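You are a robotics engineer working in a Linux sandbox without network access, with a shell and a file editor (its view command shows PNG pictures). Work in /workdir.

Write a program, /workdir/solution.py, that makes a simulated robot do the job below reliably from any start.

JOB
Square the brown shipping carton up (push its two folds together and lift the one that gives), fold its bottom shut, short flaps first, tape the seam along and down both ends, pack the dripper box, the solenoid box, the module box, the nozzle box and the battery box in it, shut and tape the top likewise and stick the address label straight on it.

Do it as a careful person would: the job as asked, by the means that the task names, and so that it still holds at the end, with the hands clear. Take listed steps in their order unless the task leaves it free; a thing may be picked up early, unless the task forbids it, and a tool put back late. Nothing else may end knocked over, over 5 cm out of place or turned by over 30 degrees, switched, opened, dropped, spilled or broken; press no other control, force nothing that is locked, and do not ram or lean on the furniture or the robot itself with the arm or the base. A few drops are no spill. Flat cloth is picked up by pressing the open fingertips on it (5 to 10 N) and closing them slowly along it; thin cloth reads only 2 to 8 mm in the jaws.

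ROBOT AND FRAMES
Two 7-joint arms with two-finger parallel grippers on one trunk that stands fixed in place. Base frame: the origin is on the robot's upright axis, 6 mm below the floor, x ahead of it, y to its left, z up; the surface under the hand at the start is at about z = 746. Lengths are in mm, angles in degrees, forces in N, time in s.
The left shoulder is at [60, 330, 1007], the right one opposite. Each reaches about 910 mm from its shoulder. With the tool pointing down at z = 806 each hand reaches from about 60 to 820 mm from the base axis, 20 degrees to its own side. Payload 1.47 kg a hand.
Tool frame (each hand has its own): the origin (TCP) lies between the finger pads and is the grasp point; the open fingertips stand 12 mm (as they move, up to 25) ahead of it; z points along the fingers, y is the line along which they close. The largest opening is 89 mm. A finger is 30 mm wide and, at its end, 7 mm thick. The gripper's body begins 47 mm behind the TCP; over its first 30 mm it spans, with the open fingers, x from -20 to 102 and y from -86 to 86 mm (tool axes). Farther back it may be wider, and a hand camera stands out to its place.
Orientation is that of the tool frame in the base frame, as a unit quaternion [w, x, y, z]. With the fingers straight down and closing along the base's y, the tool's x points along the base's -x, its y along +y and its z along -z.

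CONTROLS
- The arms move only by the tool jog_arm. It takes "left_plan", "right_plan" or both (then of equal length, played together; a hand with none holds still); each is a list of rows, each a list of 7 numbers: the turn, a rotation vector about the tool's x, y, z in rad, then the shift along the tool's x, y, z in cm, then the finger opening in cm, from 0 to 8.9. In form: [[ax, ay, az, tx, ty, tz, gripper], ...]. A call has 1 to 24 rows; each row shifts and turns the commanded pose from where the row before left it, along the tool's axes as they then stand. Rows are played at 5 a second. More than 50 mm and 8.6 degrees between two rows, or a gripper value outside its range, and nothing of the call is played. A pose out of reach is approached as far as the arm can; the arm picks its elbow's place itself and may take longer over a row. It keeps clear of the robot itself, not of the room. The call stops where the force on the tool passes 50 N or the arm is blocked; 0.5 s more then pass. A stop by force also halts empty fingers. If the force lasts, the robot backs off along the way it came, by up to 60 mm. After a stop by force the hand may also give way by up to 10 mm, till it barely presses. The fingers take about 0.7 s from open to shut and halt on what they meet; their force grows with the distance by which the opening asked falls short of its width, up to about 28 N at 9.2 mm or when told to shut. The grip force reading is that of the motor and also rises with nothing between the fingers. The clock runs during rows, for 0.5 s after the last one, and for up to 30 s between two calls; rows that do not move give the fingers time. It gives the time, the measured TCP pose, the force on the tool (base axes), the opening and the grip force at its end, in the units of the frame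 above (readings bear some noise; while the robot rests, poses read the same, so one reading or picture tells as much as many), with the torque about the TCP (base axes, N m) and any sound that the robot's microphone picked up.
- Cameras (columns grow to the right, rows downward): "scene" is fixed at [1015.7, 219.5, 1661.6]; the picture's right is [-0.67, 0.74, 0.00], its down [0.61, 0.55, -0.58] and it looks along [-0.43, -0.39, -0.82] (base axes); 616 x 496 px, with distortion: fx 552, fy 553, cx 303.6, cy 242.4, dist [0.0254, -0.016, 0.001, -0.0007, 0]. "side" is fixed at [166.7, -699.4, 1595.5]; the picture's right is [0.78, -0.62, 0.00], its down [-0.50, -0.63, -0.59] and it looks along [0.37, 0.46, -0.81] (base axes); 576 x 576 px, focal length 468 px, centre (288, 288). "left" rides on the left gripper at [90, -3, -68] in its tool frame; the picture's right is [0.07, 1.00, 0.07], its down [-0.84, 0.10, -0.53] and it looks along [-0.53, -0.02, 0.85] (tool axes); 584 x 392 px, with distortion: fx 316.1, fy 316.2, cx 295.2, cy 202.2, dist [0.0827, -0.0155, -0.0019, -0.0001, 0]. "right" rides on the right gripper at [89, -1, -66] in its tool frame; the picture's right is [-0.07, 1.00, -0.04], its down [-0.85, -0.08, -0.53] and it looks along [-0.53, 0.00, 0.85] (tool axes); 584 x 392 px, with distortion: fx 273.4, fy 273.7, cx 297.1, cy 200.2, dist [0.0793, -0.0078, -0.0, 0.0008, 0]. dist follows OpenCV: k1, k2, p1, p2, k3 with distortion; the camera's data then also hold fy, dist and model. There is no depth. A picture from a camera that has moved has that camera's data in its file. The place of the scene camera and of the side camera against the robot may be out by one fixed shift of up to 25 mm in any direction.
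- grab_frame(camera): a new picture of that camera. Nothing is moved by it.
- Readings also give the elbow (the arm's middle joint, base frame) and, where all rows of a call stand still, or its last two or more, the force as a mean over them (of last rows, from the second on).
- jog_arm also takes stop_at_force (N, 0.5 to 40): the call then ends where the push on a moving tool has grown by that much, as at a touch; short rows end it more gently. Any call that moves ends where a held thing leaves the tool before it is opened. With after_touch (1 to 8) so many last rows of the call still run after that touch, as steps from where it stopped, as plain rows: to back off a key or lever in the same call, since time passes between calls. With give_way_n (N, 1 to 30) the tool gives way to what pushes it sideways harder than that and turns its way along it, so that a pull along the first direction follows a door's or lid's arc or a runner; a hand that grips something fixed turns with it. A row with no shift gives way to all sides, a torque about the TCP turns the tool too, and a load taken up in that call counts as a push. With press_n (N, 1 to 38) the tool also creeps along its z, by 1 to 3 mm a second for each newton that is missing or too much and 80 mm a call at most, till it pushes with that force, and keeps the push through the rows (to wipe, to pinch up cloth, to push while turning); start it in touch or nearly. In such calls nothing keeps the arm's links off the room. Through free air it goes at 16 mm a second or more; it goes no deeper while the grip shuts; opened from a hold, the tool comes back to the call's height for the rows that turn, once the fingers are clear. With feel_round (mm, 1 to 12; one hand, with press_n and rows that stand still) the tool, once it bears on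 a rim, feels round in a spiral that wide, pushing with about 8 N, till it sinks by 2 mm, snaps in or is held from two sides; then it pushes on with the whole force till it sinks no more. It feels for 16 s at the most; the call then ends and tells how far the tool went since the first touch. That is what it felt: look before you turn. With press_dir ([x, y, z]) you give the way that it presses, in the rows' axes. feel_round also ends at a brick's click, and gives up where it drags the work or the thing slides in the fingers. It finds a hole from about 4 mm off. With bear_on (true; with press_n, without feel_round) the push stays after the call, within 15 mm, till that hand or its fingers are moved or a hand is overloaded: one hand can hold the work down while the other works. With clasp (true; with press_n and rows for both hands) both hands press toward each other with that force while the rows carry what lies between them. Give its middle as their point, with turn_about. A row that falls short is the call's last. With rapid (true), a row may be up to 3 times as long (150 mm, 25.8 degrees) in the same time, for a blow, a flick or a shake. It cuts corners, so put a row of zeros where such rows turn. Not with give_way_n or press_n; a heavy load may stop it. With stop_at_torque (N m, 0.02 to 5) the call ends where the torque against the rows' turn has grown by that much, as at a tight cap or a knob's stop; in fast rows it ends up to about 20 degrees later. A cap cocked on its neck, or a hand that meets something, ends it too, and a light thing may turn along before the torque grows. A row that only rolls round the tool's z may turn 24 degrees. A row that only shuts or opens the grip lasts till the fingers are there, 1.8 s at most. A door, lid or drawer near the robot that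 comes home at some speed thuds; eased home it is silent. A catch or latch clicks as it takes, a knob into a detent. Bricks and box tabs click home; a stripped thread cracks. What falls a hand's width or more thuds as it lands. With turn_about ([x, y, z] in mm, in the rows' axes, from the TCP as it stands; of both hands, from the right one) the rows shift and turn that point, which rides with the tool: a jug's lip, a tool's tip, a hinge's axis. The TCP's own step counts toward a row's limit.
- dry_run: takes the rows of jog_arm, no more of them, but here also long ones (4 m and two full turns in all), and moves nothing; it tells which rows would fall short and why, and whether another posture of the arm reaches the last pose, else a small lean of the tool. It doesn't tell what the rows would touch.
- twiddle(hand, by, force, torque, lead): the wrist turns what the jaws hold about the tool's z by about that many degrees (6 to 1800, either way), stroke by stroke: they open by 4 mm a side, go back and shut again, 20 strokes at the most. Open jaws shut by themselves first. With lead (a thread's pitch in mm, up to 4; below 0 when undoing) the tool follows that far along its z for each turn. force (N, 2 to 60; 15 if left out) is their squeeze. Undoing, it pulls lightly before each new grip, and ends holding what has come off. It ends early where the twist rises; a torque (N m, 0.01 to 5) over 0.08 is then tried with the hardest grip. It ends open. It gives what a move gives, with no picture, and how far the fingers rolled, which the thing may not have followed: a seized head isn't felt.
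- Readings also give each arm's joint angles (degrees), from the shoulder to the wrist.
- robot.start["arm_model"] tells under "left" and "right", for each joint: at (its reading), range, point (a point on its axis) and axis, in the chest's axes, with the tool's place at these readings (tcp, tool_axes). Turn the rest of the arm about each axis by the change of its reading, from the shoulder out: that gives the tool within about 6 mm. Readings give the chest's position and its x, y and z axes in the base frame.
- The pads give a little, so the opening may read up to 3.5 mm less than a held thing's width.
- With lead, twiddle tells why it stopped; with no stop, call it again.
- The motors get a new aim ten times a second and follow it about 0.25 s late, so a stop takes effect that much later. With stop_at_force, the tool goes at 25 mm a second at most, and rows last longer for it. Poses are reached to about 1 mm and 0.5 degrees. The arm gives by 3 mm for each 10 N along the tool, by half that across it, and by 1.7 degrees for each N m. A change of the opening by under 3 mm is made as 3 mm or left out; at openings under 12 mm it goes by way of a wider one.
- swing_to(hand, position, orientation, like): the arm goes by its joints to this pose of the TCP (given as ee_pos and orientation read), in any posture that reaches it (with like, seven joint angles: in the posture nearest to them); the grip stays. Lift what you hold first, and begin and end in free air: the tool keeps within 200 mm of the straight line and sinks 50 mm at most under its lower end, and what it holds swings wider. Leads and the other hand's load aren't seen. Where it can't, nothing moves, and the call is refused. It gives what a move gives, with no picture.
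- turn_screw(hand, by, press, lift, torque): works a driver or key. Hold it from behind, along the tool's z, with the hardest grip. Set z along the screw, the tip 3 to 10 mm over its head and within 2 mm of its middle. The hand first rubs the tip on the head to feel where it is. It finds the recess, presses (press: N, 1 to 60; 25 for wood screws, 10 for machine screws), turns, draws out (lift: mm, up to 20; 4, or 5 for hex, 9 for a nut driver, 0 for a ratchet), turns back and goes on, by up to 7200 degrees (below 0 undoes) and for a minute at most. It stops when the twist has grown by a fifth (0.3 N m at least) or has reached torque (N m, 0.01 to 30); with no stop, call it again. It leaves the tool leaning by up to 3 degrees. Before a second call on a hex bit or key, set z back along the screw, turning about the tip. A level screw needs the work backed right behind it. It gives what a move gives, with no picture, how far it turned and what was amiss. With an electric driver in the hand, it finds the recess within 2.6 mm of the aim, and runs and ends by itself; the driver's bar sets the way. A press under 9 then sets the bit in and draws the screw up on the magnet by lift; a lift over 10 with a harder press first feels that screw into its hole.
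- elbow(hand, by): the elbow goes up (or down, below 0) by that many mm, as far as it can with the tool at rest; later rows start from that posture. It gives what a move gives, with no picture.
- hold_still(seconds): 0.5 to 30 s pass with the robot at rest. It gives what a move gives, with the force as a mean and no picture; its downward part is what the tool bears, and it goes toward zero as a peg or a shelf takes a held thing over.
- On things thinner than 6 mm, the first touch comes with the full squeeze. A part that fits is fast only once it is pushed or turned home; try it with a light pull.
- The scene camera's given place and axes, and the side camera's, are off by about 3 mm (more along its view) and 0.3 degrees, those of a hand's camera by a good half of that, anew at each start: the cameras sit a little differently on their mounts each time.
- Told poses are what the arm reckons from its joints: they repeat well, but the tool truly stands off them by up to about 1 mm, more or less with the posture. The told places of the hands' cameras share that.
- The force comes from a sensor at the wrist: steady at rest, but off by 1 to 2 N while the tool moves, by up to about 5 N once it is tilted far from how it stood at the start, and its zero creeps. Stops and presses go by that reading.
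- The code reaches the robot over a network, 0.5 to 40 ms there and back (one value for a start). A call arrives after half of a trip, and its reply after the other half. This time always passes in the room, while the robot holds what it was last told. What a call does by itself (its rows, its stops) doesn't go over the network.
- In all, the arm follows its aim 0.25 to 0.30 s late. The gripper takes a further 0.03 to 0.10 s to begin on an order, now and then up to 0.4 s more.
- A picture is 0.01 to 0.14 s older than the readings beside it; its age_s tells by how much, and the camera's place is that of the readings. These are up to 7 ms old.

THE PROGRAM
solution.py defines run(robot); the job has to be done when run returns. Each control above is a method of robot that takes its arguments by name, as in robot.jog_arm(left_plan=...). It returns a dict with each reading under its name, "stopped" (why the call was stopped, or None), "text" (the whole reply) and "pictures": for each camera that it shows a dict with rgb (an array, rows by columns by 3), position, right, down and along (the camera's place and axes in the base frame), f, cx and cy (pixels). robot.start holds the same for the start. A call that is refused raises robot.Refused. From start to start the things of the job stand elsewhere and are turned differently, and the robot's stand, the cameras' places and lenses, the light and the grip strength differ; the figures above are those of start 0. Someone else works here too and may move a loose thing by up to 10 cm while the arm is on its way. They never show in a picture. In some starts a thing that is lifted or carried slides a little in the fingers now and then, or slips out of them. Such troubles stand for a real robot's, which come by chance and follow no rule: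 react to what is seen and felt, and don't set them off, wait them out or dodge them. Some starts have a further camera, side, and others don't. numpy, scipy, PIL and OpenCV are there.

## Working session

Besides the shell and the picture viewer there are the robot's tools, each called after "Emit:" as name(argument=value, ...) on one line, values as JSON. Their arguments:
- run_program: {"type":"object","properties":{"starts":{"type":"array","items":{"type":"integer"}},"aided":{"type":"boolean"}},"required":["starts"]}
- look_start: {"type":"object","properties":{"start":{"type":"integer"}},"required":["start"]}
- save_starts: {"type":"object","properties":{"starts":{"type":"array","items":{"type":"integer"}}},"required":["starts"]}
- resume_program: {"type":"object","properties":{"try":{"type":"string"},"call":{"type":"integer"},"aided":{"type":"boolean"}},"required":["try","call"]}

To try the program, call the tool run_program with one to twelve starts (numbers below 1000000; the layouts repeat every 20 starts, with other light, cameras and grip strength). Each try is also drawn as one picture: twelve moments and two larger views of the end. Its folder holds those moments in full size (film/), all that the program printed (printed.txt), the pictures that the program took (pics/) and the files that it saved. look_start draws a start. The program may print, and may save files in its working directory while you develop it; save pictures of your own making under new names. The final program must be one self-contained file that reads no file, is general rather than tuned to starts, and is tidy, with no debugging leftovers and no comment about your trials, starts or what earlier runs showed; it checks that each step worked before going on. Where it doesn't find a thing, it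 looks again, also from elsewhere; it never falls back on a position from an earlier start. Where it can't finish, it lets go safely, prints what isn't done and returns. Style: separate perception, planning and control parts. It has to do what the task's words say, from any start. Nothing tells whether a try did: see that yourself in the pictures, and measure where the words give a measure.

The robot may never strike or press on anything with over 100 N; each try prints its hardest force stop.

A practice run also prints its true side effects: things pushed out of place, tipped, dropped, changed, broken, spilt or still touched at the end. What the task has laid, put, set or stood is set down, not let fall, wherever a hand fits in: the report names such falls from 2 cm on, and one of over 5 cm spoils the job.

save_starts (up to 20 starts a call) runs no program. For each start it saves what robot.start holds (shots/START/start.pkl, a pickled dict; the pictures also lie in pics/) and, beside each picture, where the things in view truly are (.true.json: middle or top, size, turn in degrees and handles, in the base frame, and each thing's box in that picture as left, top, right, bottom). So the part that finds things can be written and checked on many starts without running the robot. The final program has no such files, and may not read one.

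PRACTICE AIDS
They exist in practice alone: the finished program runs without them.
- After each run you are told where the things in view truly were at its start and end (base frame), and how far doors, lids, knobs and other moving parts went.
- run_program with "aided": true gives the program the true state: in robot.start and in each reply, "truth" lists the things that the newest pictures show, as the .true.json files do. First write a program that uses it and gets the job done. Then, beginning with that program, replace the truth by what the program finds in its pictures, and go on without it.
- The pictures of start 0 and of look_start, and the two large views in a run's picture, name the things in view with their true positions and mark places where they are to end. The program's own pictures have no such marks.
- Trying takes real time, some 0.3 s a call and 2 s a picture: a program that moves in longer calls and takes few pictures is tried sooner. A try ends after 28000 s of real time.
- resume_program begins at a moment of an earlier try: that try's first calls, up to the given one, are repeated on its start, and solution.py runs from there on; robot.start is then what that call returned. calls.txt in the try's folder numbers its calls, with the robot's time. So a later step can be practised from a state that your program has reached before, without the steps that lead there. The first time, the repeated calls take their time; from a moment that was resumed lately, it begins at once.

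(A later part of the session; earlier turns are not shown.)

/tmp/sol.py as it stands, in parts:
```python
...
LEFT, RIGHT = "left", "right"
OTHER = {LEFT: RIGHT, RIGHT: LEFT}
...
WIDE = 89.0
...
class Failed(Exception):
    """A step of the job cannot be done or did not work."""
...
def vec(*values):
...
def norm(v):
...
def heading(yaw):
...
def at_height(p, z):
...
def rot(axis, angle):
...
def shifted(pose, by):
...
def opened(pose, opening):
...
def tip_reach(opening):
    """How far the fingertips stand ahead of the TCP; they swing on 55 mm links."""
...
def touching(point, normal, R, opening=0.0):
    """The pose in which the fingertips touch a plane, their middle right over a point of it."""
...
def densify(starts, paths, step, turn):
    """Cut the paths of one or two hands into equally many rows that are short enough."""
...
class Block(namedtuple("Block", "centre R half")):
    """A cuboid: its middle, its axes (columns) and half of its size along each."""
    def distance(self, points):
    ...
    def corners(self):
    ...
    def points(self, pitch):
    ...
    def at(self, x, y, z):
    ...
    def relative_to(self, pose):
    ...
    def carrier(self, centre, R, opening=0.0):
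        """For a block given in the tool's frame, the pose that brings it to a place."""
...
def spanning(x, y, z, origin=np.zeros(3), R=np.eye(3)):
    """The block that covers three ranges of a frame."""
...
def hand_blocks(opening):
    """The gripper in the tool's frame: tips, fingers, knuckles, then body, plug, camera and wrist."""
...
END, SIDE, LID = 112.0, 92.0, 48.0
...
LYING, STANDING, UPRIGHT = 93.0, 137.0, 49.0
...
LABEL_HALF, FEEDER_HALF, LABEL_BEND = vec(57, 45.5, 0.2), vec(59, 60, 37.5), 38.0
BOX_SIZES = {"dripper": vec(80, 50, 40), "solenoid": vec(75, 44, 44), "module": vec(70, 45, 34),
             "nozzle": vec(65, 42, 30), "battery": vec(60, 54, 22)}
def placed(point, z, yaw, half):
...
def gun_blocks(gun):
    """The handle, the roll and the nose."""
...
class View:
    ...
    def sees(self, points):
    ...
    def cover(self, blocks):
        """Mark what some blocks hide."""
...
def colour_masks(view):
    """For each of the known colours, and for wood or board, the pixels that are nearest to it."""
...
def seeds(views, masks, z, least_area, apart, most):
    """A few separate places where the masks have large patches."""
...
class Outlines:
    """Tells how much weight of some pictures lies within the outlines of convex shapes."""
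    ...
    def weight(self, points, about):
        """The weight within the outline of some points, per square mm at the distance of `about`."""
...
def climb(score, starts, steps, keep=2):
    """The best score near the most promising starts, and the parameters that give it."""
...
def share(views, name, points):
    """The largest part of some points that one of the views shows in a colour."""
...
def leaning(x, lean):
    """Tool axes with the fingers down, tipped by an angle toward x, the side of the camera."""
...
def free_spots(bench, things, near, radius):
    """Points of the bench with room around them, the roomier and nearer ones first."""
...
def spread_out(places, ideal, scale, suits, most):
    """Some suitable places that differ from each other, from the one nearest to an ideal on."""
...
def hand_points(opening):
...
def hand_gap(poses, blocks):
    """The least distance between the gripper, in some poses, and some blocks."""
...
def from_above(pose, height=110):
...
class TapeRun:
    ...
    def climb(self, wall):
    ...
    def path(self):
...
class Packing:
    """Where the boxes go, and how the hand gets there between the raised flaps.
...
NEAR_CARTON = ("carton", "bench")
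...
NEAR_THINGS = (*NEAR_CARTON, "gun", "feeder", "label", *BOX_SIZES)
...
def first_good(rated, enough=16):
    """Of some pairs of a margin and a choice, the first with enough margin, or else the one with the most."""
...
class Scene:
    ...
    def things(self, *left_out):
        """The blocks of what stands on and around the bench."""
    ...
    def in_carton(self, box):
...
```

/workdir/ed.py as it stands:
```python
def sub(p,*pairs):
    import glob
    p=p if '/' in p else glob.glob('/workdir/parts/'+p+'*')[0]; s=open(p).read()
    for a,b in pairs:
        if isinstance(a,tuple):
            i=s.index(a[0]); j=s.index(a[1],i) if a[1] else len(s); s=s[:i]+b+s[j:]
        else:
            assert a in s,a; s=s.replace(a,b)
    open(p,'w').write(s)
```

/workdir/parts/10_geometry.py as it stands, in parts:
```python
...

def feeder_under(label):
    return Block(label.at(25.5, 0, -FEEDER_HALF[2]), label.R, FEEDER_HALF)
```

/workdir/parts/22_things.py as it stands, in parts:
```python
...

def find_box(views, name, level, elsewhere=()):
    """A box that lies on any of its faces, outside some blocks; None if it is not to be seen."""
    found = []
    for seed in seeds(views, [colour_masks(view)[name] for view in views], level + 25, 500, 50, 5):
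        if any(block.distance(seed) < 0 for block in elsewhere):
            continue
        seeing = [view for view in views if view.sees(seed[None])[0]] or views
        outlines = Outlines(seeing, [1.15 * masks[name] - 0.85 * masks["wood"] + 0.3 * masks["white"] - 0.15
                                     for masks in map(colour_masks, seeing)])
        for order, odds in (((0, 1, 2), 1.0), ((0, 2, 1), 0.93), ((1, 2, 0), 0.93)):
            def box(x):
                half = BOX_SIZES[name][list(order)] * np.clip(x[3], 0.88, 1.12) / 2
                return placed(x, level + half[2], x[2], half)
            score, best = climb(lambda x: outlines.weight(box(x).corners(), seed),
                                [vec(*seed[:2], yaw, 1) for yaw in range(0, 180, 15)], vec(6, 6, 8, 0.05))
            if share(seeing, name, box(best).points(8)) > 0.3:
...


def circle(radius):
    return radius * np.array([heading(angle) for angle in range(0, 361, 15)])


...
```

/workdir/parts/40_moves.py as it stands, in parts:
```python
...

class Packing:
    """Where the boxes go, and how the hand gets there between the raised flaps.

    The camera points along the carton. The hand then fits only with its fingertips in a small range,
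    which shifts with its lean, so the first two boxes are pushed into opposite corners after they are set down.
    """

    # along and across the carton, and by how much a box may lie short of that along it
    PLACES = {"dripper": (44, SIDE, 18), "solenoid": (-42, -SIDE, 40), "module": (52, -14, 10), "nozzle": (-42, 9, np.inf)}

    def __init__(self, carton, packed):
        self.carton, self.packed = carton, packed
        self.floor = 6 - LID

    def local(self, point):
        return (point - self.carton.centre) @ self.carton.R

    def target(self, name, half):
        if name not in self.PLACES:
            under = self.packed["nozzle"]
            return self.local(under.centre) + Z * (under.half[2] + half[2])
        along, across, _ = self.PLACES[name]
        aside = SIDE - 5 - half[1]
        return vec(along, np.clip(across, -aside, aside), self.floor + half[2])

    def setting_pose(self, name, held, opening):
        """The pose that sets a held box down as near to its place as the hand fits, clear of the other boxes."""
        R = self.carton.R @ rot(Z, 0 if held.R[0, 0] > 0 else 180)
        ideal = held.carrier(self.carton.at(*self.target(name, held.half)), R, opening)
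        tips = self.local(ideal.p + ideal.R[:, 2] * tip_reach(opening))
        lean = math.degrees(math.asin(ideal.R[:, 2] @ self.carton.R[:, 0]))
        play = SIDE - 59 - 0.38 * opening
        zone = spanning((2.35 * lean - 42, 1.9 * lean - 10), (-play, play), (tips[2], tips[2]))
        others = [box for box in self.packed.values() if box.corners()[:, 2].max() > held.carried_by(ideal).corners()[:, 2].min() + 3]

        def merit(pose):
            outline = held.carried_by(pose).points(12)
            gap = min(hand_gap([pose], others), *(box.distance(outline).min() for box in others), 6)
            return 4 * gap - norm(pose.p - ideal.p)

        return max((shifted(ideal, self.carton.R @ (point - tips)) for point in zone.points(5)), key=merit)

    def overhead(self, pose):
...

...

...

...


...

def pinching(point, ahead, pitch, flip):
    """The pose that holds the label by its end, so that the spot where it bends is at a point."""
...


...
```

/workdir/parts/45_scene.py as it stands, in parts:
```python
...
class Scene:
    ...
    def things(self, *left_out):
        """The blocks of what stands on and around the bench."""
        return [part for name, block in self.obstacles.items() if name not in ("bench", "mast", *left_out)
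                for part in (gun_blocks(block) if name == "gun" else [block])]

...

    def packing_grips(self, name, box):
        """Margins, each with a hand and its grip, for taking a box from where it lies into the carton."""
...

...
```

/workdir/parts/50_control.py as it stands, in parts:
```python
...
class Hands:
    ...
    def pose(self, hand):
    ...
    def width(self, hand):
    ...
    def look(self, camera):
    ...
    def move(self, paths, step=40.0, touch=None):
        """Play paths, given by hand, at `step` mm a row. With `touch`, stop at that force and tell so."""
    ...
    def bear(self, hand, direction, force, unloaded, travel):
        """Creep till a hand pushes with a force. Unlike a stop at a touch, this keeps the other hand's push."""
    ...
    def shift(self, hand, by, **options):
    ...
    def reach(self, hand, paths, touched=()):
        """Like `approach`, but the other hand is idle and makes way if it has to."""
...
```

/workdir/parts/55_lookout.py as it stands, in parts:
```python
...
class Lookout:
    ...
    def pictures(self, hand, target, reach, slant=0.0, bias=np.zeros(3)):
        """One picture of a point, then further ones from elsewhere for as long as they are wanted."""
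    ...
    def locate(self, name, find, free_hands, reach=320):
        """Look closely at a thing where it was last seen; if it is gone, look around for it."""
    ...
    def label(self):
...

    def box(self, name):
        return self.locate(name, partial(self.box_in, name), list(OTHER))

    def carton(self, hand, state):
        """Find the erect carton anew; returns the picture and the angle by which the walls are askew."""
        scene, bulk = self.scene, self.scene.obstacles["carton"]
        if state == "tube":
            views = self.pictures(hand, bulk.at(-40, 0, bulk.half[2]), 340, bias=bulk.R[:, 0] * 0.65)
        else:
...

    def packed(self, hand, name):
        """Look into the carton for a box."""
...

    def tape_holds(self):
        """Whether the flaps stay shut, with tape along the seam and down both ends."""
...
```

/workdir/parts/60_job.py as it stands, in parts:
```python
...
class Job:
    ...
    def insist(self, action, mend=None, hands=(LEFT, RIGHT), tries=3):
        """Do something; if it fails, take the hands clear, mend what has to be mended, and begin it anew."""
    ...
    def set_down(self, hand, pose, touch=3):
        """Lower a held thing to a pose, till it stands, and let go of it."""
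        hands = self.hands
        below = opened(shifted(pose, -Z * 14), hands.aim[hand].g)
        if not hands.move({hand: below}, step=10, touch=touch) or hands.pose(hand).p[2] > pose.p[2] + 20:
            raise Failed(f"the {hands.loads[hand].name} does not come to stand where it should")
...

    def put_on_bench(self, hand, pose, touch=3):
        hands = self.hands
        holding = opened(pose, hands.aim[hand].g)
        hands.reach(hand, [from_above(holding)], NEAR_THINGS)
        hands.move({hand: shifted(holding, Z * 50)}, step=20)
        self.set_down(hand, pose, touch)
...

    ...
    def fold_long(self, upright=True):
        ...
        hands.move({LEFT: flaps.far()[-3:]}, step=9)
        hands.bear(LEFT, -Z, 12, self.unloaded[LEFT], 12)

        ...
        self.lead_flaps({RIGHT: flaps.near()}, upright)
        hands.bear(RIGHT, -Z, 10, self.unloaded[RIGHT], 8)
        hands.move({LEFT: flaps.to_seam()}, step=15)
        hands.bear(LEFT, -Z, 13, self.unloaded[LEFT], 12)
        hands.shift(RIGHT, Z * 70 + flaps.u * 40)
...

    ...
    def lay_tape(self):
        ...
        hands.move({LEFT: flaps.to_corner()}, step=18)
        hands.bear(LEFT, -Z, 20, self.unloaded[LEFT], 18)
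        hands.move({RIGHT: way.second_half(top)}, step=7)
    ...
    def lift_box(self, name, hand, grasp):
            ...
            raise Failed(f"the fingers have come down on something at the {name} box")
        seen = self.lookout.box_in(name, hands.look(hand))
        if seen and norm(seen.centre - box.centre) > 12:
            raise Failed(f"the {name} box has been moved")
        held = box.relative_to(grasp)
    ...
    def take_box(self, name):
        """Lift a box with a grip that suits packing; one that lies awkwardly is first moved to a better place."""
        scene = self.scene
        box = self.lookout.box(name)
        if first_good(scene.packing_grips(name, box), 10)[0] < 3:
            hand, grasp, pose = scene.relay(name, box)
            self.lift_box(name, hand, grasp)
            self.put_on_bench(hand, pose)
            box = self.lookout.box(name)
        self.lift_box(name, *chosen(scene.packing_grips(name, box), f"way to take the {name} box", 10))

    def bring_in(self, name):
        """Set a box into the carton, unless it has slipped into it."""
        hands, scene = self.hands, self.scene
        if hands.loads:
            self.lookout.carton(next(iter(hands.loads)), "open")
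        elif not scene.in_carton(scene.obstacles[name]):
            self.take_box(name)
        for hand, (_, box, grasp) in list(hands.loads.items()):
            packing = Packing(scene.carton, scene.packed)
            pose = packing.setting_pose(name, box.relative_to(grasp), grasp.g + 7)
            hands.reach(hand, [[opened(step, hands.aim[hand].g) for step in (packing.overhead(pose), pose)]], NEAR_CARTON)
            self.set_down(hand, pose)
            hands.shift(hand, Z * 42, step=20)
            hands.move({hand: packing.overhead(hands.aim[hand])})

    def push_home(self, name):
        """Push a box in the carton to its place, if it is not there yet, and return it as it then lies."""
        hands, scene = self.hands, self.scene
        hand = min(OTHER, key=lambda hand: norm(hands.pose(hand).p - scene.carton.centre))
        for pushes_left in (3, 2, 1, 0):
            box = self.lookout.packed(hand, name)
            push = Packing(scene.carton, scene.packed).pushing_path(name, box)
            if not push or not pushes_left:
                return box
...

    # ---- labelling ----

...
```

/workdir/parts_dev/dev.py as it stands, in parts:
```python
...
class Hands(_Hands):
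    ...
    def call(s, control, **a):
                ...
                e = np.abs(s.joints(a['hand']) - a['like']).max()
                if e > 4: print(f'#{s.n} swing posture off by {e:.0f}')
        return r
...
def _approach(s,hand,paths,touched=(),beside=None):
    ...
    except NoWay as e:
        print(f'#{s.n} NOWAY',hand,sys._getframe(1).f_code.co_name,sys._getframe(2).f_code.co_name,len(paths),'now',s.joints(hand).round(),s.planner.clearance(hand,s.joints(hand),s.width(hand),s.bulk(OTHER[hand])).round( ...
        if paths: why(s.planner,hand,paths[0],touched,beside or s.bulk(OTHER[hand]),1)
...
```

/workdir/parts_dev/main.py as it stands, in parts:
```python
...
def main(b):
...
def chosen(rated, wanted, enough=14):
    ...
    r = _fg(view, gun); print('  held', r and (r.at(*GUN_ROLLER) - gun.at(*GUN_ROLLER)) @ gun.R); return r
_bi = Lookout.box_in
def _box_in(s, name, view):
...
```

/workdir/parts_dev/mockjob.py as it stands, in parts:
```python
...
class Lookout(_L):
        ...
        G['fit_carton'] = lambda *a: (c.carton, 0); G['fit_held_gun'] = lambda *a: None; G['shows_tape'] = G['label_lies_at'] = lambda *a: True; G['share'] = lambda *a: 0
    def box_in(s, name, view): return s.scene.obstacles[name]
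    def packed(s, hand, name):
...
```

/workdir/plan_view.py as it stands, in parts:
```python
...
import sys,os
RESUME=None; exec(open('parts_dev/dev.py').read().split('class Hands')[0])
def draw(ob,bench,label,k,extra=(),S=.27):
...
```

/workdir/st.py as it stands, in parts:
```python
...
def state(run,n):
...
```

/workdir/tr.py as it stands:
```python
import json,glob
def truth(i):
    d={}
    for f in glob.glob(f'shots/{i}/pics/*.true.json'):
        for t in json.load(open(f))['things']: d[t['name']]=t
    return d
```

View /workdir/v/a.png

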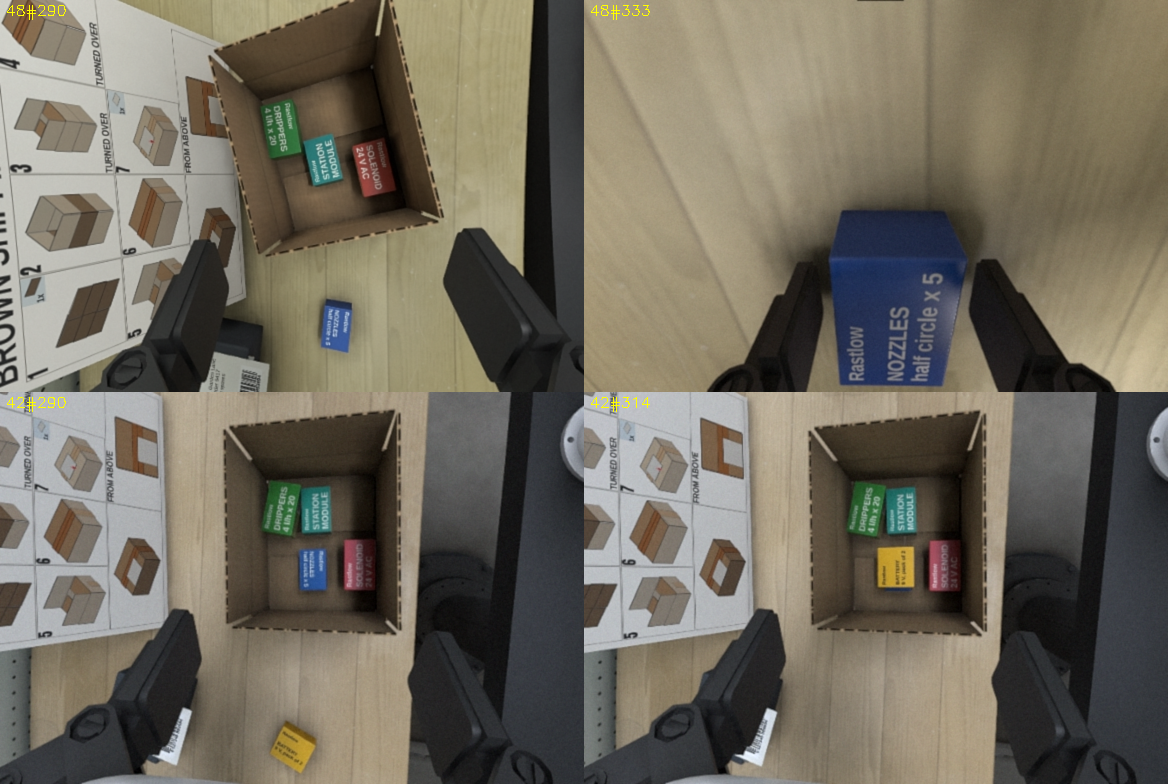

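```bash
cd /workdir && sed -n '/^#332 /,/^#347 /p' runs/054_start48/trace.txt | cut -c1-150; grep -h "grip_gently" -A1 runs/054_start4[28]/trace.txt | grep -v "^--" | awk '{printf "%s:%s ", $1,$NF}'; echo; python3 - <<'E'
from st import *
for n in (334,335,336,337,339,340,341,342,343):
    h,c=state('054_start48',n); print(n,h.reading['right_grip_force'],h.aim[RIGHT].g,h.width(RIGHT), (vec(*h.T['nozzle box']['centre'])-h.pose(RIGHT).p)@h.pose(RIGHT).R, h.T['nozzle box']['size'])
print(h.loads)
print(c.level,c.carton.centre,{k:h.T[k]['size'] for k in h.T if 'box' in k or 'left' in k})
E
```

```text
#332 t605 jog_a lift_box.move | r [463.3  27.3 769.6] F[-0.1 -0.2  0.9] w64.0 
#333 pic right
#334 t606 jog_a lift_box.grip_gently | r [463.3  27.1 769.7] F[-0.4 -0.1  1. ] w41.2 
#335 t608 jog_a lift_box.grip_gently | r [463.3  27.1 769.8] F[-0.3 -0.1  0.9] w40.8 
#336 t609 jog_a lift_box.shift | r [463.1  27.4 778.9] F[-0.2  0.   1. ] w40.8 
#337 t610 jog_a lift_box.shift | r [463.   27.4 879.7] F[-0.1 -0.2  0.7] w40.8 
#338 t615 jog_a bring_in.reach | r [ 479.8 -287.3 1003.4] F[-0.5 -0.2  0.8] w40.8 
#339 t621 jog_a set_down.move | r [ 480.  -287.8  878.4] F[ 0.  -0.6  0.2] w40.8 
#340 t624 jog_a set_down.move | r [ 479.9 -287.8  810.5] F[-0.9  0.   2.4] w40.8 {'stopped': 'touch'}
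#341 t625 jog_a clear_hands.withdraw | l [ 409.5  330.  1099.3] F[ 0.3  0.5 -0.2] w88.8 
#342 t628 jog_a clear_hands.withdraw | r [ 479.4 -287.3 1011.8] F[-0.2  0.   0.2] w40.8 
#343 t629 jog_a picture._approach | r [ 441.1 -273.9 1124.9] F[ 0.5 -0.5  0.8] w88.8 {'heard': 'thud'}
#344 pic right
#345 t631 jog_a bring_in.reach | r [ 480.2 -286.8 1002.7] F[ 0.5 -0.2  0.7] w88.8 
#346 t636 jog_a set_down.move | r [ 480.3 -286.7  878.3] F[-0.2 -0.1  1. ] w88.8 
#347 t638 jog_a set_down.move | r [ 480.7 -287.   863.9] F[-1.3 -0.3  1.9] w88.8 {'stopped': 'touch'}
#190:w49.2 #191:w48.7 #192:w48.7 #220:w43.2 #221:w42.7 #222:w42.7 #252:w44.4 #253:w43.9 #254:w43.9 #278:w41.3 #279:w40.8 #280:w40.8 #301:w53.3 #302:w53.3 #303:w53.3 #207:w49.2 #208:w48.4 #209:w48.4 #239:w43.2 #240:w42.8 #241:w42.8 #275:w44.4 #276:w43.6 #277:w43.6 #334:w41.2 #335:w40.8 #336:w40.8 
334 4.5 39.46783203265655 41.2 [ 2.   0.4 12.7] [64.0, 42.0, 30.0]
335 16.6 35.7 40.8 [ 2.   0.4 12.8] [64.0, 42.0, 30.0]
336 16.8 35.7 40.8 [ 1.7  0.7 11.9] [64.0, 42.0, 30.0]
337 16.7 35.7 40.8 [ 1.6 -0.2 11.7] [64.0, 42.0, 30.0]
339 16.9 35.7 40.8 [ 1.2  0.3 12.4] [64.0, 42.0, 30.0]
340 16.8 35.7 40.8 [ 1.4 -0.8 12.5] [64.0, 42.0, 30.0]
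341 16.6 35.7 40.8 [ 1.4 -0.9 12.5] [64.0, 42.0, 30.0]
342 16.7 35.7 40.8 [ 1.8 -0.2 12.8] [64.0, 42.0, 30.0]
343 0.1 89.0 88.8 [-169.6   46.2  297.9] [64.0, 42.0, 30.0]
{'right': Load(name='nozzle', source=Block(centre=array([463.2,  28.2, 756.3]), R=array([[ 0.1, -1. ,  0. ],
       [ 1. ,  0.1,  0. ],
       [ 0. ,  0. ,  1. ]]), half=array([32.1, 20.7, 14.8])), grasp=Pose(p=array([463.2,  28.2, 768.8]), R=array([[ 0.1,  1. , -0. ],
       [ 1. , -0.1, -0. ],
       [ 0. ,  0. , -1. ]]), g=40.8))}Traceback (most recent call last):
  File "<stdin>", line 5, in <module>
KeyError: 'size'
```

```bash
cd /workdir
python3 - <<'E'
from ed import sub
sub('10',(('def hand_blocks','    return jaws +'),'''def hand_blocks(opening):
    """The gripper in the tool's frame: tips, fingers, links, knuckles, then body, plug, camera and wrist."""
    tip, inner, outer = tip_reach(opening), opening / 2, 52 + 0.38 * opening
    steps = ((inner + 7, (tip - 9, tip)), (inner + 13, (-47, tip - 9)), (inner + 21, (-47, tip - 42)),
             (inner + 32, (-55, tip - 50)), (outer, (-80, -33 - opening * .2)))
    jaws = [spanning((-15, 15), (side * inner, side * y), z) for y, z in steps for side in (-1, 1)]
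'''))
sub('40',('part.points(10 if i < 4 else 25)','part.points(10 if i < 6 else 25)'))
sub('50',('''        rows = densify(self.aim, paths, step, 8)
''','''        for hand in paths.keys() & self.loads.keys():
            paths[hand] = [opened(pose, self.aim[hand].g) for pose in paths[hand]]
        rows = densify(self.aim, paths, step, 8)
'''),('''With `touch`, stop at that force and tell so."""''','''With `touch`, stop at that force and tell so.

        A hand that carries a load keeps its grip, whatever opening the poses have.
        """'''))
E
cat > /tmp/a.py <<'E'
import sys; sys.path.insert(0,'/workdir')
from lib import *
print(len(hand_points(57)))
for name in ('dripper','nozzle'):
  half=BOX_SIZES[name]/2; box=Block(np.zeros(3),np.eye(3),half); op=2*half[1]+7
  for lean in (-10,0,12,22):
    o=[]
    for roll in (0,10,18,26):
        g=touching(box.at(0,0,max(5-half[2],half[2]-24)),Z,leaning(X,lean),2*half[1]); held=box.relative_to(g)
        R=rot(X,roll); edge=vec(0,-half[1],6-LID); pose=held.carrier(edge+R@vec(0,half[1],half[2]),R,op)
        p=pose.p+hand_points(round(op))@pose.R.T; z=p[:,2].min()-(6-LID); p=p[p[:,2]<STANDING+6]
        lo,hi=-vec(102,82)-p.min(0)[:2],vec(102,82)-p.max(0)[:2]
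        o.append(f'r{roll}: u {lo[0]:.0f}..{hi[0]:.0f} n {lo[1]:.0f}..{hi[1]:.0f} z{z:.0f}')
    print(name,lean,' | '.join(o))
E
python3 /tmp/a.py
```

```text
865
dripper -10 r0: u -64..-28 n -8..8 z17 | r10: u -64..-28 n 12..24 z15 | r18: u -64..-28 n 29..39 z13 | r26: u -64..-28 n 53..55 z11
dripper 0 r0: u -45..-8 n -8..8 z17 | r10: u -45..-8 n 12..24 z15 | r18: u -45..-8 n 28..39 z13 | r26: u -45..-8 n 51..55 z11
dripper 12 r0: u -17..13 n -8..8 z17 | r10: u -17..13 n 12..24 z15 | r18: u -17..13 n 29..39 z13 | r26: u -17..13 n 53..54 z11
dripper 22 r0: u 4..33 n -8..8 z17 | r10: u 4..33 n 12..23 z15 | r18: u 4..33 n 28..37 z13 | r26: u 11..33 n 52..53 z11
nozzle -10 r0: u -64..-28 n -11..11 z7 | r10: u -64..-28 n 8..25 z5 | r18: u -64..-28 n 26..38 z3 | r26: u -64..-28 n 49..52 z2
nozzle 0 r0: u -45..-8 n -11..11 z7 | r10: u -45..-8 n 7..25 z5 | r18: u -45..-8 n 25..38 z3 | r26: u -45..-8 n 47..53 z2
nozzle 12 r0: u -16..13 n -11..11 z7 | r10: u -16..13 n 8..25 z5 | r18: u -16..13 n 26..38 z3 | r26: u -16..13 n 49..52 z2
nozzle 22 r0: u 4..34 n -11..11 z7 | r10: u 4..34 n 8..25 z5 | r18: u 12..34 n 25..37 z3 | r26: u 20..34 n 48..51 z2
```

```bash
cd /workdir && python3 - <<'E'
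from ed import sub
sub('40',(('class Packing:','def pinching'),'''class Packing:
    """Where the next box goes: the first four into the corners, the last onto the lowest of them.

    Between the raised flaps the upright hand fits only near the middle. So it reaches a corner rolled
    to one side, and sets the box down on a long edge, from which it settles flat.
    """

    FLOOR, ROOM = 6 - LID, vec(END - 10, SIDE - 10)

    def __init__(self, carton, packed):
        self.carton, self.boxes = carton, sorted(packed.values(), key=lambda box: box.half[2])
        self.support = self.boxes.pop(0) if len(packed) >= 4 else None

    def local(self, points):
        return (points - self.carton.centre) @ self.carton.R

    def spots(self, half):
        """Places for the foot of a box, each with how far it may stay short of it."""
        if self.support:
            return [(self.local(self.support.at(0, 0, self.support.half[2])), 22)]
        taken = [np.sign(self.local(box.centre)[0]) for box in self.boxes]
        return [(vec(end * (self.ROOM[0] - half[0]), side * across, self.FLOOR), 52)
                for end in (-1, 1) for side in (1, -1) for across in ((28, 40, 53) if end in taken else (53,))]

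    def setting(self, held, spot, turn):
        """The pose that brings a held box as near to a spot as the hand fits, and the box as it then comes to lie."""
        roll = rot(X, np.interp(spot[1], (-53, -33, 33, 53), (-26, -18, 18, 26)))
        from_edge = held.half * (0, np.sign(spot[1]), 1)
        centre = spot - from_edge * Y + roll @ from_edge
        pose = held.carrier(self.carton.at(*centre), self.carton.R @ roll @ rot(Z, turn), 2 * held.half[1] + 7)
        hand = self.local(pose.p + hand_points(round(pose.g)) @ pose.R.T)
        along = hand[hand[:, 2] < STANDING + 6, 0]
        back = self.carton.R[:, 0] * np.clip(0, -self.ROOM[0] - along.min(), self.ROOM[0] - along.max())
        return shifted(pose, back), Block(self.carton.at(*spot) + Z * held.half + back, self.carton.R, held.half)

    def paths(self, held):
        """Ways down into the carton for a held box, each after a measure of how well it suits; the best first."""
        rated = []
        for (spot, slack), turn in itertools.product(self.spots(held.half), (0, 180)):
            pose, box = self.setting(held, spot, turn)
            gap = min(hand_gap([pose], self.boxes), *(other.distance(box.points(12)).min() for other in self.boxes), 10)
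            overhead = pose._replace(p=at_height(pose.p, self.carton.centre[2] + STANDING + 70))
            rated.append((min(2 * gap, slack - abs(self.local(box.centre)[0] - spot[0])), [overhead, pose]))
        return sorted((pair for pair in rated if pair[0] > 0), key=score_of, reverse=True)


def box_grasp(box, turn, lean, offset):
    """A grip from above. The camera is turned against the box's length, and `offset` is a share of the way to its end."""
    x = heading(box.yaw + turn)
    length, width = box.half[1::-1] if turn % 180 else box.half[:2]
    spot = box.at(0, 0, max(5 - box.half[2], box.half[2] - 24)) + x * offset * (length - 19)
    return touching(spot, Z, leaning(x, lean), min(2 * width, WIDE))


def with_room(grasps, neighbours):
    """Those grips for which the fingers have room, opened as far as it allows."""
    for grasp in grasps:
        tried = [opened(grasp, min(grasp.g + more, WIDE)) for more in (22, 13, 7) if grasp.g + 7 <= WIDE]
        yield from itertools.islice((pose for pose in tried if hand_gap([pose], neighbours) > 2), 1)


'''))
sub('45',(('    def packing_grips',None),'''    def setting(self, hand, held):
        """The margin with which a hand can set a held box into the carton, and its path."""
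        return first_good(((min(suiting, self.planner.margin(hand, path, NEAR_CARTON)), path)
                           for suiting, path in Packing(self.carton, self.packed).paths(held)), 12)

    def packing_holds(self, box):
        """Margins, each with a hand, its lean and its offset, with which a box can be set into the carton."""
        holds = itertools.product(((0, 1), (12, -1), (0, 0), (-10, 0), (20, -1), (22, 0)), OTHER)
        return [(self.setting(hand, box.relative_to(box_grasp(box, 0, *hold)))[0], hand, hold) for hold, hand in holds]

    def packing_grips(self, name, box, holds):
        """Margins, each with a hand and its grip, for taking a box from where it lies into the carton."""
        for margin, hand, hold in holds:
            for grasp in with_room([box_grasp(box, turn, *hold) for turn in (0, 180) if margin > 0], self.things(name)):
                yield min(margin, self.planner.margin(hand, from_above(grasp), NEAR_THINGS)), (hand, grasp)

    def relay(self, name, box, holds):
        """A hand, its grip and its last pose, to move an awkward box to where it can be taken for packing."""
        grasps = [box_grasp(box, turn, lean, offset) for lean in (0, 25, 45, 60) for turn in (0, 180, 90, 270) for offset in (0, -1, 1)]
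        grips = [(hand, grasp) for grasp in with_room(grasps, self.things(name)) for hand in OTHER
                 if self.planner.margin(hand, from_above(grasp), NEAR_THINGS) > 4]
        spots = free_spots(self.bench, self.things(name), self.carton.at(-250, -40, 0), 62)

        def rated():
            for spot in spread_out(spots, spots[0], 80, lambda _: True, 8) if grips and len(spots) else ():
                for turn in (0, 45, -45, 90, -90):
                    goal = placed(spot, box.centre[2], box.yaw + turn, box.half)
                    ease = first_good(self.packing_grips(name, goal, holds), 10)[0]
                    for hand, grasp in grips if ease > 3 else ():
                        pose = box.relative_to(grasp).carrier(goal.centre, goal.R, grasp.g)
                        if hand_gap([pose], self.things(name)) > 5:
                            yield min(ease, self.planner.margin(hand, from_above(pose), NEAR_THINGS)), (hand, grasp, pose)

        return chosen(rated(), f"way to get hold of the {name} box", 8)
'''),('''        return [part for name, block in self.obstacles.items() if name not in ("bench", "mast", *left_out)
                for part in (gun_blocks(block) if name == "gun" else [block])]''','''        shapes = {"gun": gun_blocks, "label": label_blocks}
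        return [part for name, block in self.obstacles.items() if name not in ("bench", "mast", *left_out)
                for part in (shapes[name](block) if name in shapes else [block])]'''))
sub('10',('def feeder_under','''def label_blocks(label):
    """The label with a rim around it, and the space under it, which is not to be reached from above."""
    return [Block(label.at(0, 0, -FEEDER_HALF[2]), label.R, at_height(LABEL_HALF + 5, FEEDER_HALF[2]))]


def feeder_under'''))
sub('22',(('def find_box','def circle'),'''def box_outlines(views, name):
    return Outlines(views, [1.15 * masks[name] - 0.85 * masks["wood"] + 0.3 * masks["white"] - 0.15 for masks in map(colour_masks, views)])


def find_box(views, name, level, elsewhere=()):
    """A box that lies on any of its faces, outside some blocks; None if it is not to be seen."""
    found = []
    for seed in seeds(views, [colour_masks(view)[name] for view in views], level + 25, 500, 50, 5):
        if any(block.distance(seed) < 0 for block in elsewhere):
            continue
        seeing = [view for view in views if view.sees(seed[None])[0]] or views
        outlines = box_outlines(seeing, name)
        for order, odds in (((0, 1, 2), 1.0), ((0, 2, 1), 0.93), ((1, 2, 0), 0.93)):
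            def box(x):
                half = BOX_SIZES[name][list(order)] * np.clip(x[3], 0.88, 1.12) / 2
                return placed(x, level + half[2], x[2], half)
            score, best = climb(lambda x: outlines.weight(box(x).corners(), seed),
                                [vec(*seed[:2], yaw, 1) for yaw in range(0, 180, 15)], vec(6, 6, 8, 0.05))
            if share(seeing, name, box(best).points(8)) > 0.3:
                found.append((odds * score / len(seeing), box(best)))
    return max(found, key=score_of, default=(0, None))[1]


def box_lies_at(view, name, box):
    """Whether a picture from between the fingers shows a box where it was seen before."""
    outlines, start = box_outlines([view], name), vec(*box.centre[:2], box.yaw)
    score, best = climb(lambda x: outlines.weight(placed(x, box.centre[2], x[2], box.half).corners(), box.centre), [start], vec(6, 6, 8))
    box_lies_at.r = score, (at_height(best, 0) - at_height(start, 0)) @ box.R, best[2] - start[2]
    return score > 0 and norm((best - start)[:2]) < 10


'''))
sub('55',(('    def box_in(','    def carton('),'''    def box(self, name):
        def find(view):
            view.cover([self.scene.obstacles["carton"]])
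            return find_box([view], name, self.scene.level, [self.scene.obstacles["gun"]])

        return self.locate(name, find, list(OTHER))

'''),(('    def packed(self','    def tape_holds'),'''    def packed(self, hand, names):
        """Look into the carton and note where some boxes lie in it."""
        scene, names = self.scene, list(names)
        first = self.carton(hand, "open")[0]
        floor = scene.carton.centre[2] + Packing.FLOOR
        for view in itertools.chain([first], self.pictures(hand, scene.carton.centre, 400)):
            for name in list(names):
                box = find_box([view], name, floor, [scene.obstacles["gun"]])
                if box and scene.in_carton(box):
                    scene.packed[name] = box
                    names.remove(name)
            if not names:
                return
        raise Failed(f"the {names[0]} box is not to be seen in the carton")

'''))
sub('60',('''        seen = self.lookout.box_in(name, hands.look(hand))
        if seen and norm(seen.centre - box.centre) > 12:
''','''        if not box_lies_at(hands.look(hand), name, box):
'''),
(('        box = self.lookout.box(name)\n        if first','    # ---- labelling'),'''        box = self.lookout.box(name)
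        holds = scene.packing_holds(box)
        if first_good(scene.packing_grips(name, box, holds), 10)[0] < 3:
            hand, grasp, pose = scene.relay(name, box, holds)
            self.lift_box(name, hand, grasp)
            self.put_on_bench(hand, pose)
            box = self.lookout.box(name)
        self.lift_box(name, *chosen(scene.packing_grips(name, box, holds), f"way to take the {name} box", 10))

    def bring_in(self, name):
        """Set a box into the carton, unless it has slipped into it."""
        hands, scene = self.hands, self.scene
        if hands.loads:
            self.lookout.packed(next(iter(hands.loads)), scene.packed)
        elif not scene.in_carton(scene.obstacles[name]):
            self.take_box(name)
        for hand, (_, box, grasp) in list(hands.loads.items()):
            overhead, pose = chosen([scene.setting(hand, box.relative_to(grasp))], f"room for the {name} box in the carton")
            hands.reach(hand, [[overhead, pose]], NEAR_CARTON)
            self.set_down(hand, pose)
            hands.shift(hand, Z * 42, step=10)
            hands.move({hand: overhead})

    def pack(self, name):
        hands, scene = self.hands, self.scene
        self.insist(partial(self.bring_in, name), tries=5)
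        del scene.obstacles[name]
        nearest = min(OTHER, key=lambda hand: norm(hands.pose(hand).p - scene.carton.centre))
        self.insist(partial(self.lookout.packed, nearest, [name]))

'''),
('''        below = opened(shifted(pose, -Z * 14), hands.aim[hand].g)
        if not hands.move({hand: below}, step''','''        if not hands.move({hand: shifted(pose, -Z * 14)}, step'''),
('''        holding = opened(pose, hands.aim[hand].g)
        hands.reach(hand, [from_above(holding)], NEAR_THINGS)
        hands.move({hand: shifted(holding, Z * 50)}, step=20)''','''        hands.reach(hand, [from_above(pose)], NEAR_THINGS)
        hands.move({hand: shifted(pose, Z * 50)}, step=20)'''),
('hands.bear(LEFT, -Z, 12, self.unloaded[LEFT], 12)','hands.bear(LEFT, -Z, 12, self.unloaded[LEFT], 20)'),
('hands.bear(RIGHT, -Z, 10, self.unloaded[RIGHT], 8)','hands.bear(RIGHT, -Z, 10, self.unloaded[RIGHT], 14)'),
('hands.bear(LEFT, -Z, 13, self.unloaded[LEFT], 12)','hands.bear(LEFT, -Z, 13, self.unloaded[LEFT], 22)'),
('hands.bear(LEFT, -Z, 20, self.unloaded[LEFT], 18)','hands.bear(LEFT, -Z, 20, self.unloaded[LEFT], 26)'))
s=open('parts_dev/main.py').read(); s=s[:s.index('_bi = Look')]+'''_bl = box_lies_at
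def box_lies_at(view, name, box):
    r = _bl(view, name, box); q = box_lies_at.r
    if not r or norm(q[1]) > 4: print('  close', name, round(q[0]), q[1][:2], round(q[2]))
    return r
_un = Hands.unload; _ld = Hands.load
def _inhand(s, hand, name):
    t = s.T.get({'gun': 'red tape gun', 'label': 'address label'}.get(name, name + ' box'))
    return t and name in BOX_SIZES and [(vec(*t['centre']) - s.pose(hand).p) @ s.pose(hand).R]
def _load(s, hand, name, balls): _ld(s, hand, name, balls); s.S['in'] = _inhand(s, hand, name)
def _unload(s, hand):
    a, c = s.S.get('in'), _inhand(s, hand, s.loads[hand].name)
    if a and c and norm(a[0] - c[0]) > 3 and not MOCK: print(f'  #{s.n} slid', c[0] - a[0])
    _un(s, hand)
Hands.load, Hands.unload = _load, _unload
'''
open('parts_dev/main.py','w').write(s)
s=open('parts_dev/dev.py').read().replace("if e > 4: print","if e > 14: print").replace("        print(f'#{s.n} NOWAY'","        if sys._getframe(1).f_code.co_name == 'reach' and sys.exc_info()[1].__context__ is None: raise\n        print(f'#{s.n} NOWAY'"); open('parts_dev/dev.py','w').write(s)
E
cat parts_dev/mockjob.py; sed -n 1,80p mock.py; for s in 42 45; do grep "lay_tape.bear" runs/054_start$s/trace.txt | awk '{printf "%s%s ", $1,$6}'; echo; done
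```

```text
_L = Lookout
class Lookout(_L):
    def survey(s):
        k = int(sys.argv[1]); c = s.scene; ob, c.level, c.bench, ob['label'] = _dec(pickle.load(open(f'/workdir/scenes/{k}.pkl', 'rb'))); c.obstacles.update(ob)
        list(s.overviews(SURVEY_SPOTS)); G = globals(); s.inside = {}
        G['find_flat_carton'] = lambda *a: c.obstacles['carton']; G['find_gun'] = lambda *a: c.obstacles['gun']; G['find_label'] = lambda *a: c.obstacles['label']; G['hub_lies_at'] = lambda *a: True
        G['fit_carton'] = lambda *a: (c.carton, 0); G['fit_held_gun'] = lambda *a: None; G['shows_tape'] = G['label_lies_at'] = lambda *a: True; G['share'] = lambda *a: 0
    def box_in(s, name, view): return s.scene.obstacles[name]
    def packed(s, hand, name):
        s.carton(hand, 'open'); c = s.scene; h = BOX_SIZES[name] / 2; t = Packing(c.carton, c.packed).target(name, h)
        if name not in s.inside: t = np.clip(t, (-99, -12, -99), (30, 12, 99))
        s.inside[name] = 1; return Block(c.carton.at(*t), c.carton.R, h)
Hands.ct = Hands.bear = Hands.look = Hands.save = lambda *a: None
_g = Hands.grip
Hands.grip = lambda s, hand, opening: _g(s, hand, opening) * 0 + 20
Hands.grip_gently = lambda s, hand, w: _g(s, hand, w) or True
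Job.check_clasp = lambda *a: None
Job.insist = lambda s, action, *a, **k: action()
"""Kinematic mock of the robot: python3 mock.py [start] -- runs solution.py without physics."""
import sys, os, pickle, runpy, json, glob, numpy as np
os.makedirs('/tmp/mock', exist_ok=True)
G = runpy.run_path('/tmp/mocksol.py'); G = G['run'].__globals__
Rotation = G['Rotation']; G['MOCK'] = True
class Refused(Exception): pass
class Robot:
    Refused = Refused; mock = 1
    def __init__(s, k):
        s.s0 = pickle.load(open(f'/workdir/shots/{k}/start.pkl', 'rb')); s.start = dict(s.s0)
        name, n = G['RESUME']; s.t = 0
        if name:
            rec = None
            while rec is None:
                f = open(f'/workdir/runs/{name}/st2.pkl', 'rb'); parent = pickle.load(f)
                try:
                    while True:
                        x = pickle.load(f)
                        if x[0] == n: rec = x[1]
                except EOFError: pass
                name = parent[0]
            s.start = dict(rec[6]); s.t = s.start['clock']
        else:
            s.start['truth'] = [t for f in glob.glob(f'/workdir/shots/{k}/pics/*.true.json') for t in (lambda j: j if isinstance(j, list) else j['things'])(json.load(open(f)))]
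        s.arms = G['MotionPlanner'](s.s0).arms
        s.q = {h: np.array(s.start[h + '_joint angles'], float) for h in s.arms}
        s.g = {h: s.start[h + '_width'] for h in s.arms}
        s.cmd = {}
        for h in s.arms:
            w, x, y, z = s.start[h + '_orientation']; s.cmd[h] = (np.array(s.start[h + '_ee_pos'], float), Rotation.from_quat([x, y, z, w]).as_matrix())
    def reply(s, **k):
        r = dict(clock=s.t, stopped=None)
        for h in s.arms:
            x, y, z, w = Rotation.from_matrix(s.cmd[h][1]).as_quat()
            r.update({h + '_ee_pos': s.cmd[h][0].tolist(), h + '_orientation': [w, x, y, z], h + '_wrist_force': [0, 0, 0], h + '_torque': [0, 0, 0], h + '_width': s.g[h], h + '_grip_force': 0, h + '_joint angles': s.q[h].tolist()})
        r.update(k); return r
    def jog_arm(s, **a):
        out = {}
        for h in s.arms:
            rows = a.get(h + '_plan', []); assert len(rows) <= 24
            for row in rows:
                assert np.linalg.norm(row[:3]) < .1501 and np.linalg.norm(row[3:6]) < 5.001 and 0 <= row[6] <= 8.9, row
                p, R = s.cmd[h]; s.cmd[h] = (p + R @ row[3:6] * 10, R @ Rotation.from_rotvec(row[:3]).as_matrix()); s.g[h] = row[6] * 10
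                q, ok = s.arms[h].converge(s.q[h][None], G['Pose'](*s.cmd[h], 0), 8); s.q[h] = q[0]
                if not ok[0]: out = {h + ' hand out of reach': 1}; break
        s.t += .5 + .2 * max(len(a.get(h + '_plan', [])) for h in s.arms)
        if 'stop_at_force' in a and sys._getframe(4).f_code.co_name in ('set_down', 'feel_level') and min(s.cmd[h][0][2] for h in s.arms) < 820: out['stopped'] = 'as much as was asked'
        return s.reply(**out)
    def swing_to(s, hand, position, orientation, like):
        w, x, y, z = orientation; s.cmd[hand] = (np.array(position), Rotation.from_quat([x, y, z, w]).as_matrix()); s.q[hand] = np.array(like); s.t += 3
        return s.reply()
    def hold_still(s, seconds): s.t += seconds; return s.reply()
    def grab_frame(s, camera): return {'pictures': {camera: s.s0['pictures'][camera]}}
r = Robot(int(sys.argv[1]) if len(sys.argv) > 1 else 36)
os.chdir('/tmp/mock'); G['run'](r)
#103l #105r #106r #107r #108r #109r #110r #111r #112r #113r #114r #115r #117r #120l #121l #122l #123l #126r #127r #128r #129r #130r #131r #132r #133r #134r 
#111l #113r #114r #115r #116r #117r #118r #119r #120r #121r #123r #126l #127l #128l #129l #132r #133r #134r #135r #136r #137r #138r 
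```

```bash
cd /workdir && python3 - <<'E'
s=open('parts_dev/mockjob.py').read()
i=s.index('    def box_in'); j=s.index('Hands.ct =')
s=s[:i]+'''        G['box_lies_at'] = lambda *a: True
    def box(s, name): return s.locate(name, lambda v: s.scene.obstacles[name], list(OTHER))
    def packed(s, hand, names):
        s.carton(hand, 'open'); c = s.scene; b = s.hands.last; l = (b.centre - c.carton.centre) @ c.carton.R; l[1] *= 1.2; l[2] = Packing.FLOOR + b.half[2]
        c.packed[names[0]] = Block(c.carton.at(*l), c.carton.R, b.half); print('  chose', hand[0] + f'{l[0]:.0f},{l[1]:.0f}')
_mu = Hands.unload
def _munload(s, hand): n = s.loads[hand].name; _mu(s, hand); s.last = s.planner.obstacles[n]
Hands.unload = _munload
'''+s[j:]
open('parts_dev/mockjob.py','w').write(s)
E
time N=3 ./mk 2 5 6 8
```

```text
--- 2 == #92 cpu6 tape the bottom  S  23 ([480, -165], -80) 1s;
EXC turn_over:2036 > turning:1456 > chosen:2402 > first_good:1323 > <genexpr>:1456 > least:1313 > margins:1448 AttributeError("'Packing' object has no attribute 'overhead'")
--- 5 == #98 cpu5 tape the bottom  S  18 ([480, -165], -80) 0s;
EXC turn_over:2036 > turning:1456 > chosen:2402 > first_good:1323 > <genexpr>:1456 > least:1313 > margins:1448 AttributeError("'Packing' object has no attribute 'overhead'")
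--- 6 == #109 cpu8 tape the bottom  room to square 23 ([527, -245], -83) 2s; S  26 ([480, -195], -85) 1s;
EXC turn_over:2036 > turning:1456 > chosen:2402 > first_good:1323 > <genexpr>:1456 > least:1313 > margins:1448 AttributeError("'Packing' object has no attribute 'overhead'")
--- 8 == #95 cpu6 tape the bottom  S  18 ([465, -210], -85) 1s;
EXC turn_over:2036 > turning:1456 > chosen:2402 > first_good:1323 > <genexpr>:1456 > least:1313 > margins:1448 AttributeError("'Packing' object has no attribute 'overhead'")
real	0m16.093s
user	0m28.435s
sys	0m0.693s
```

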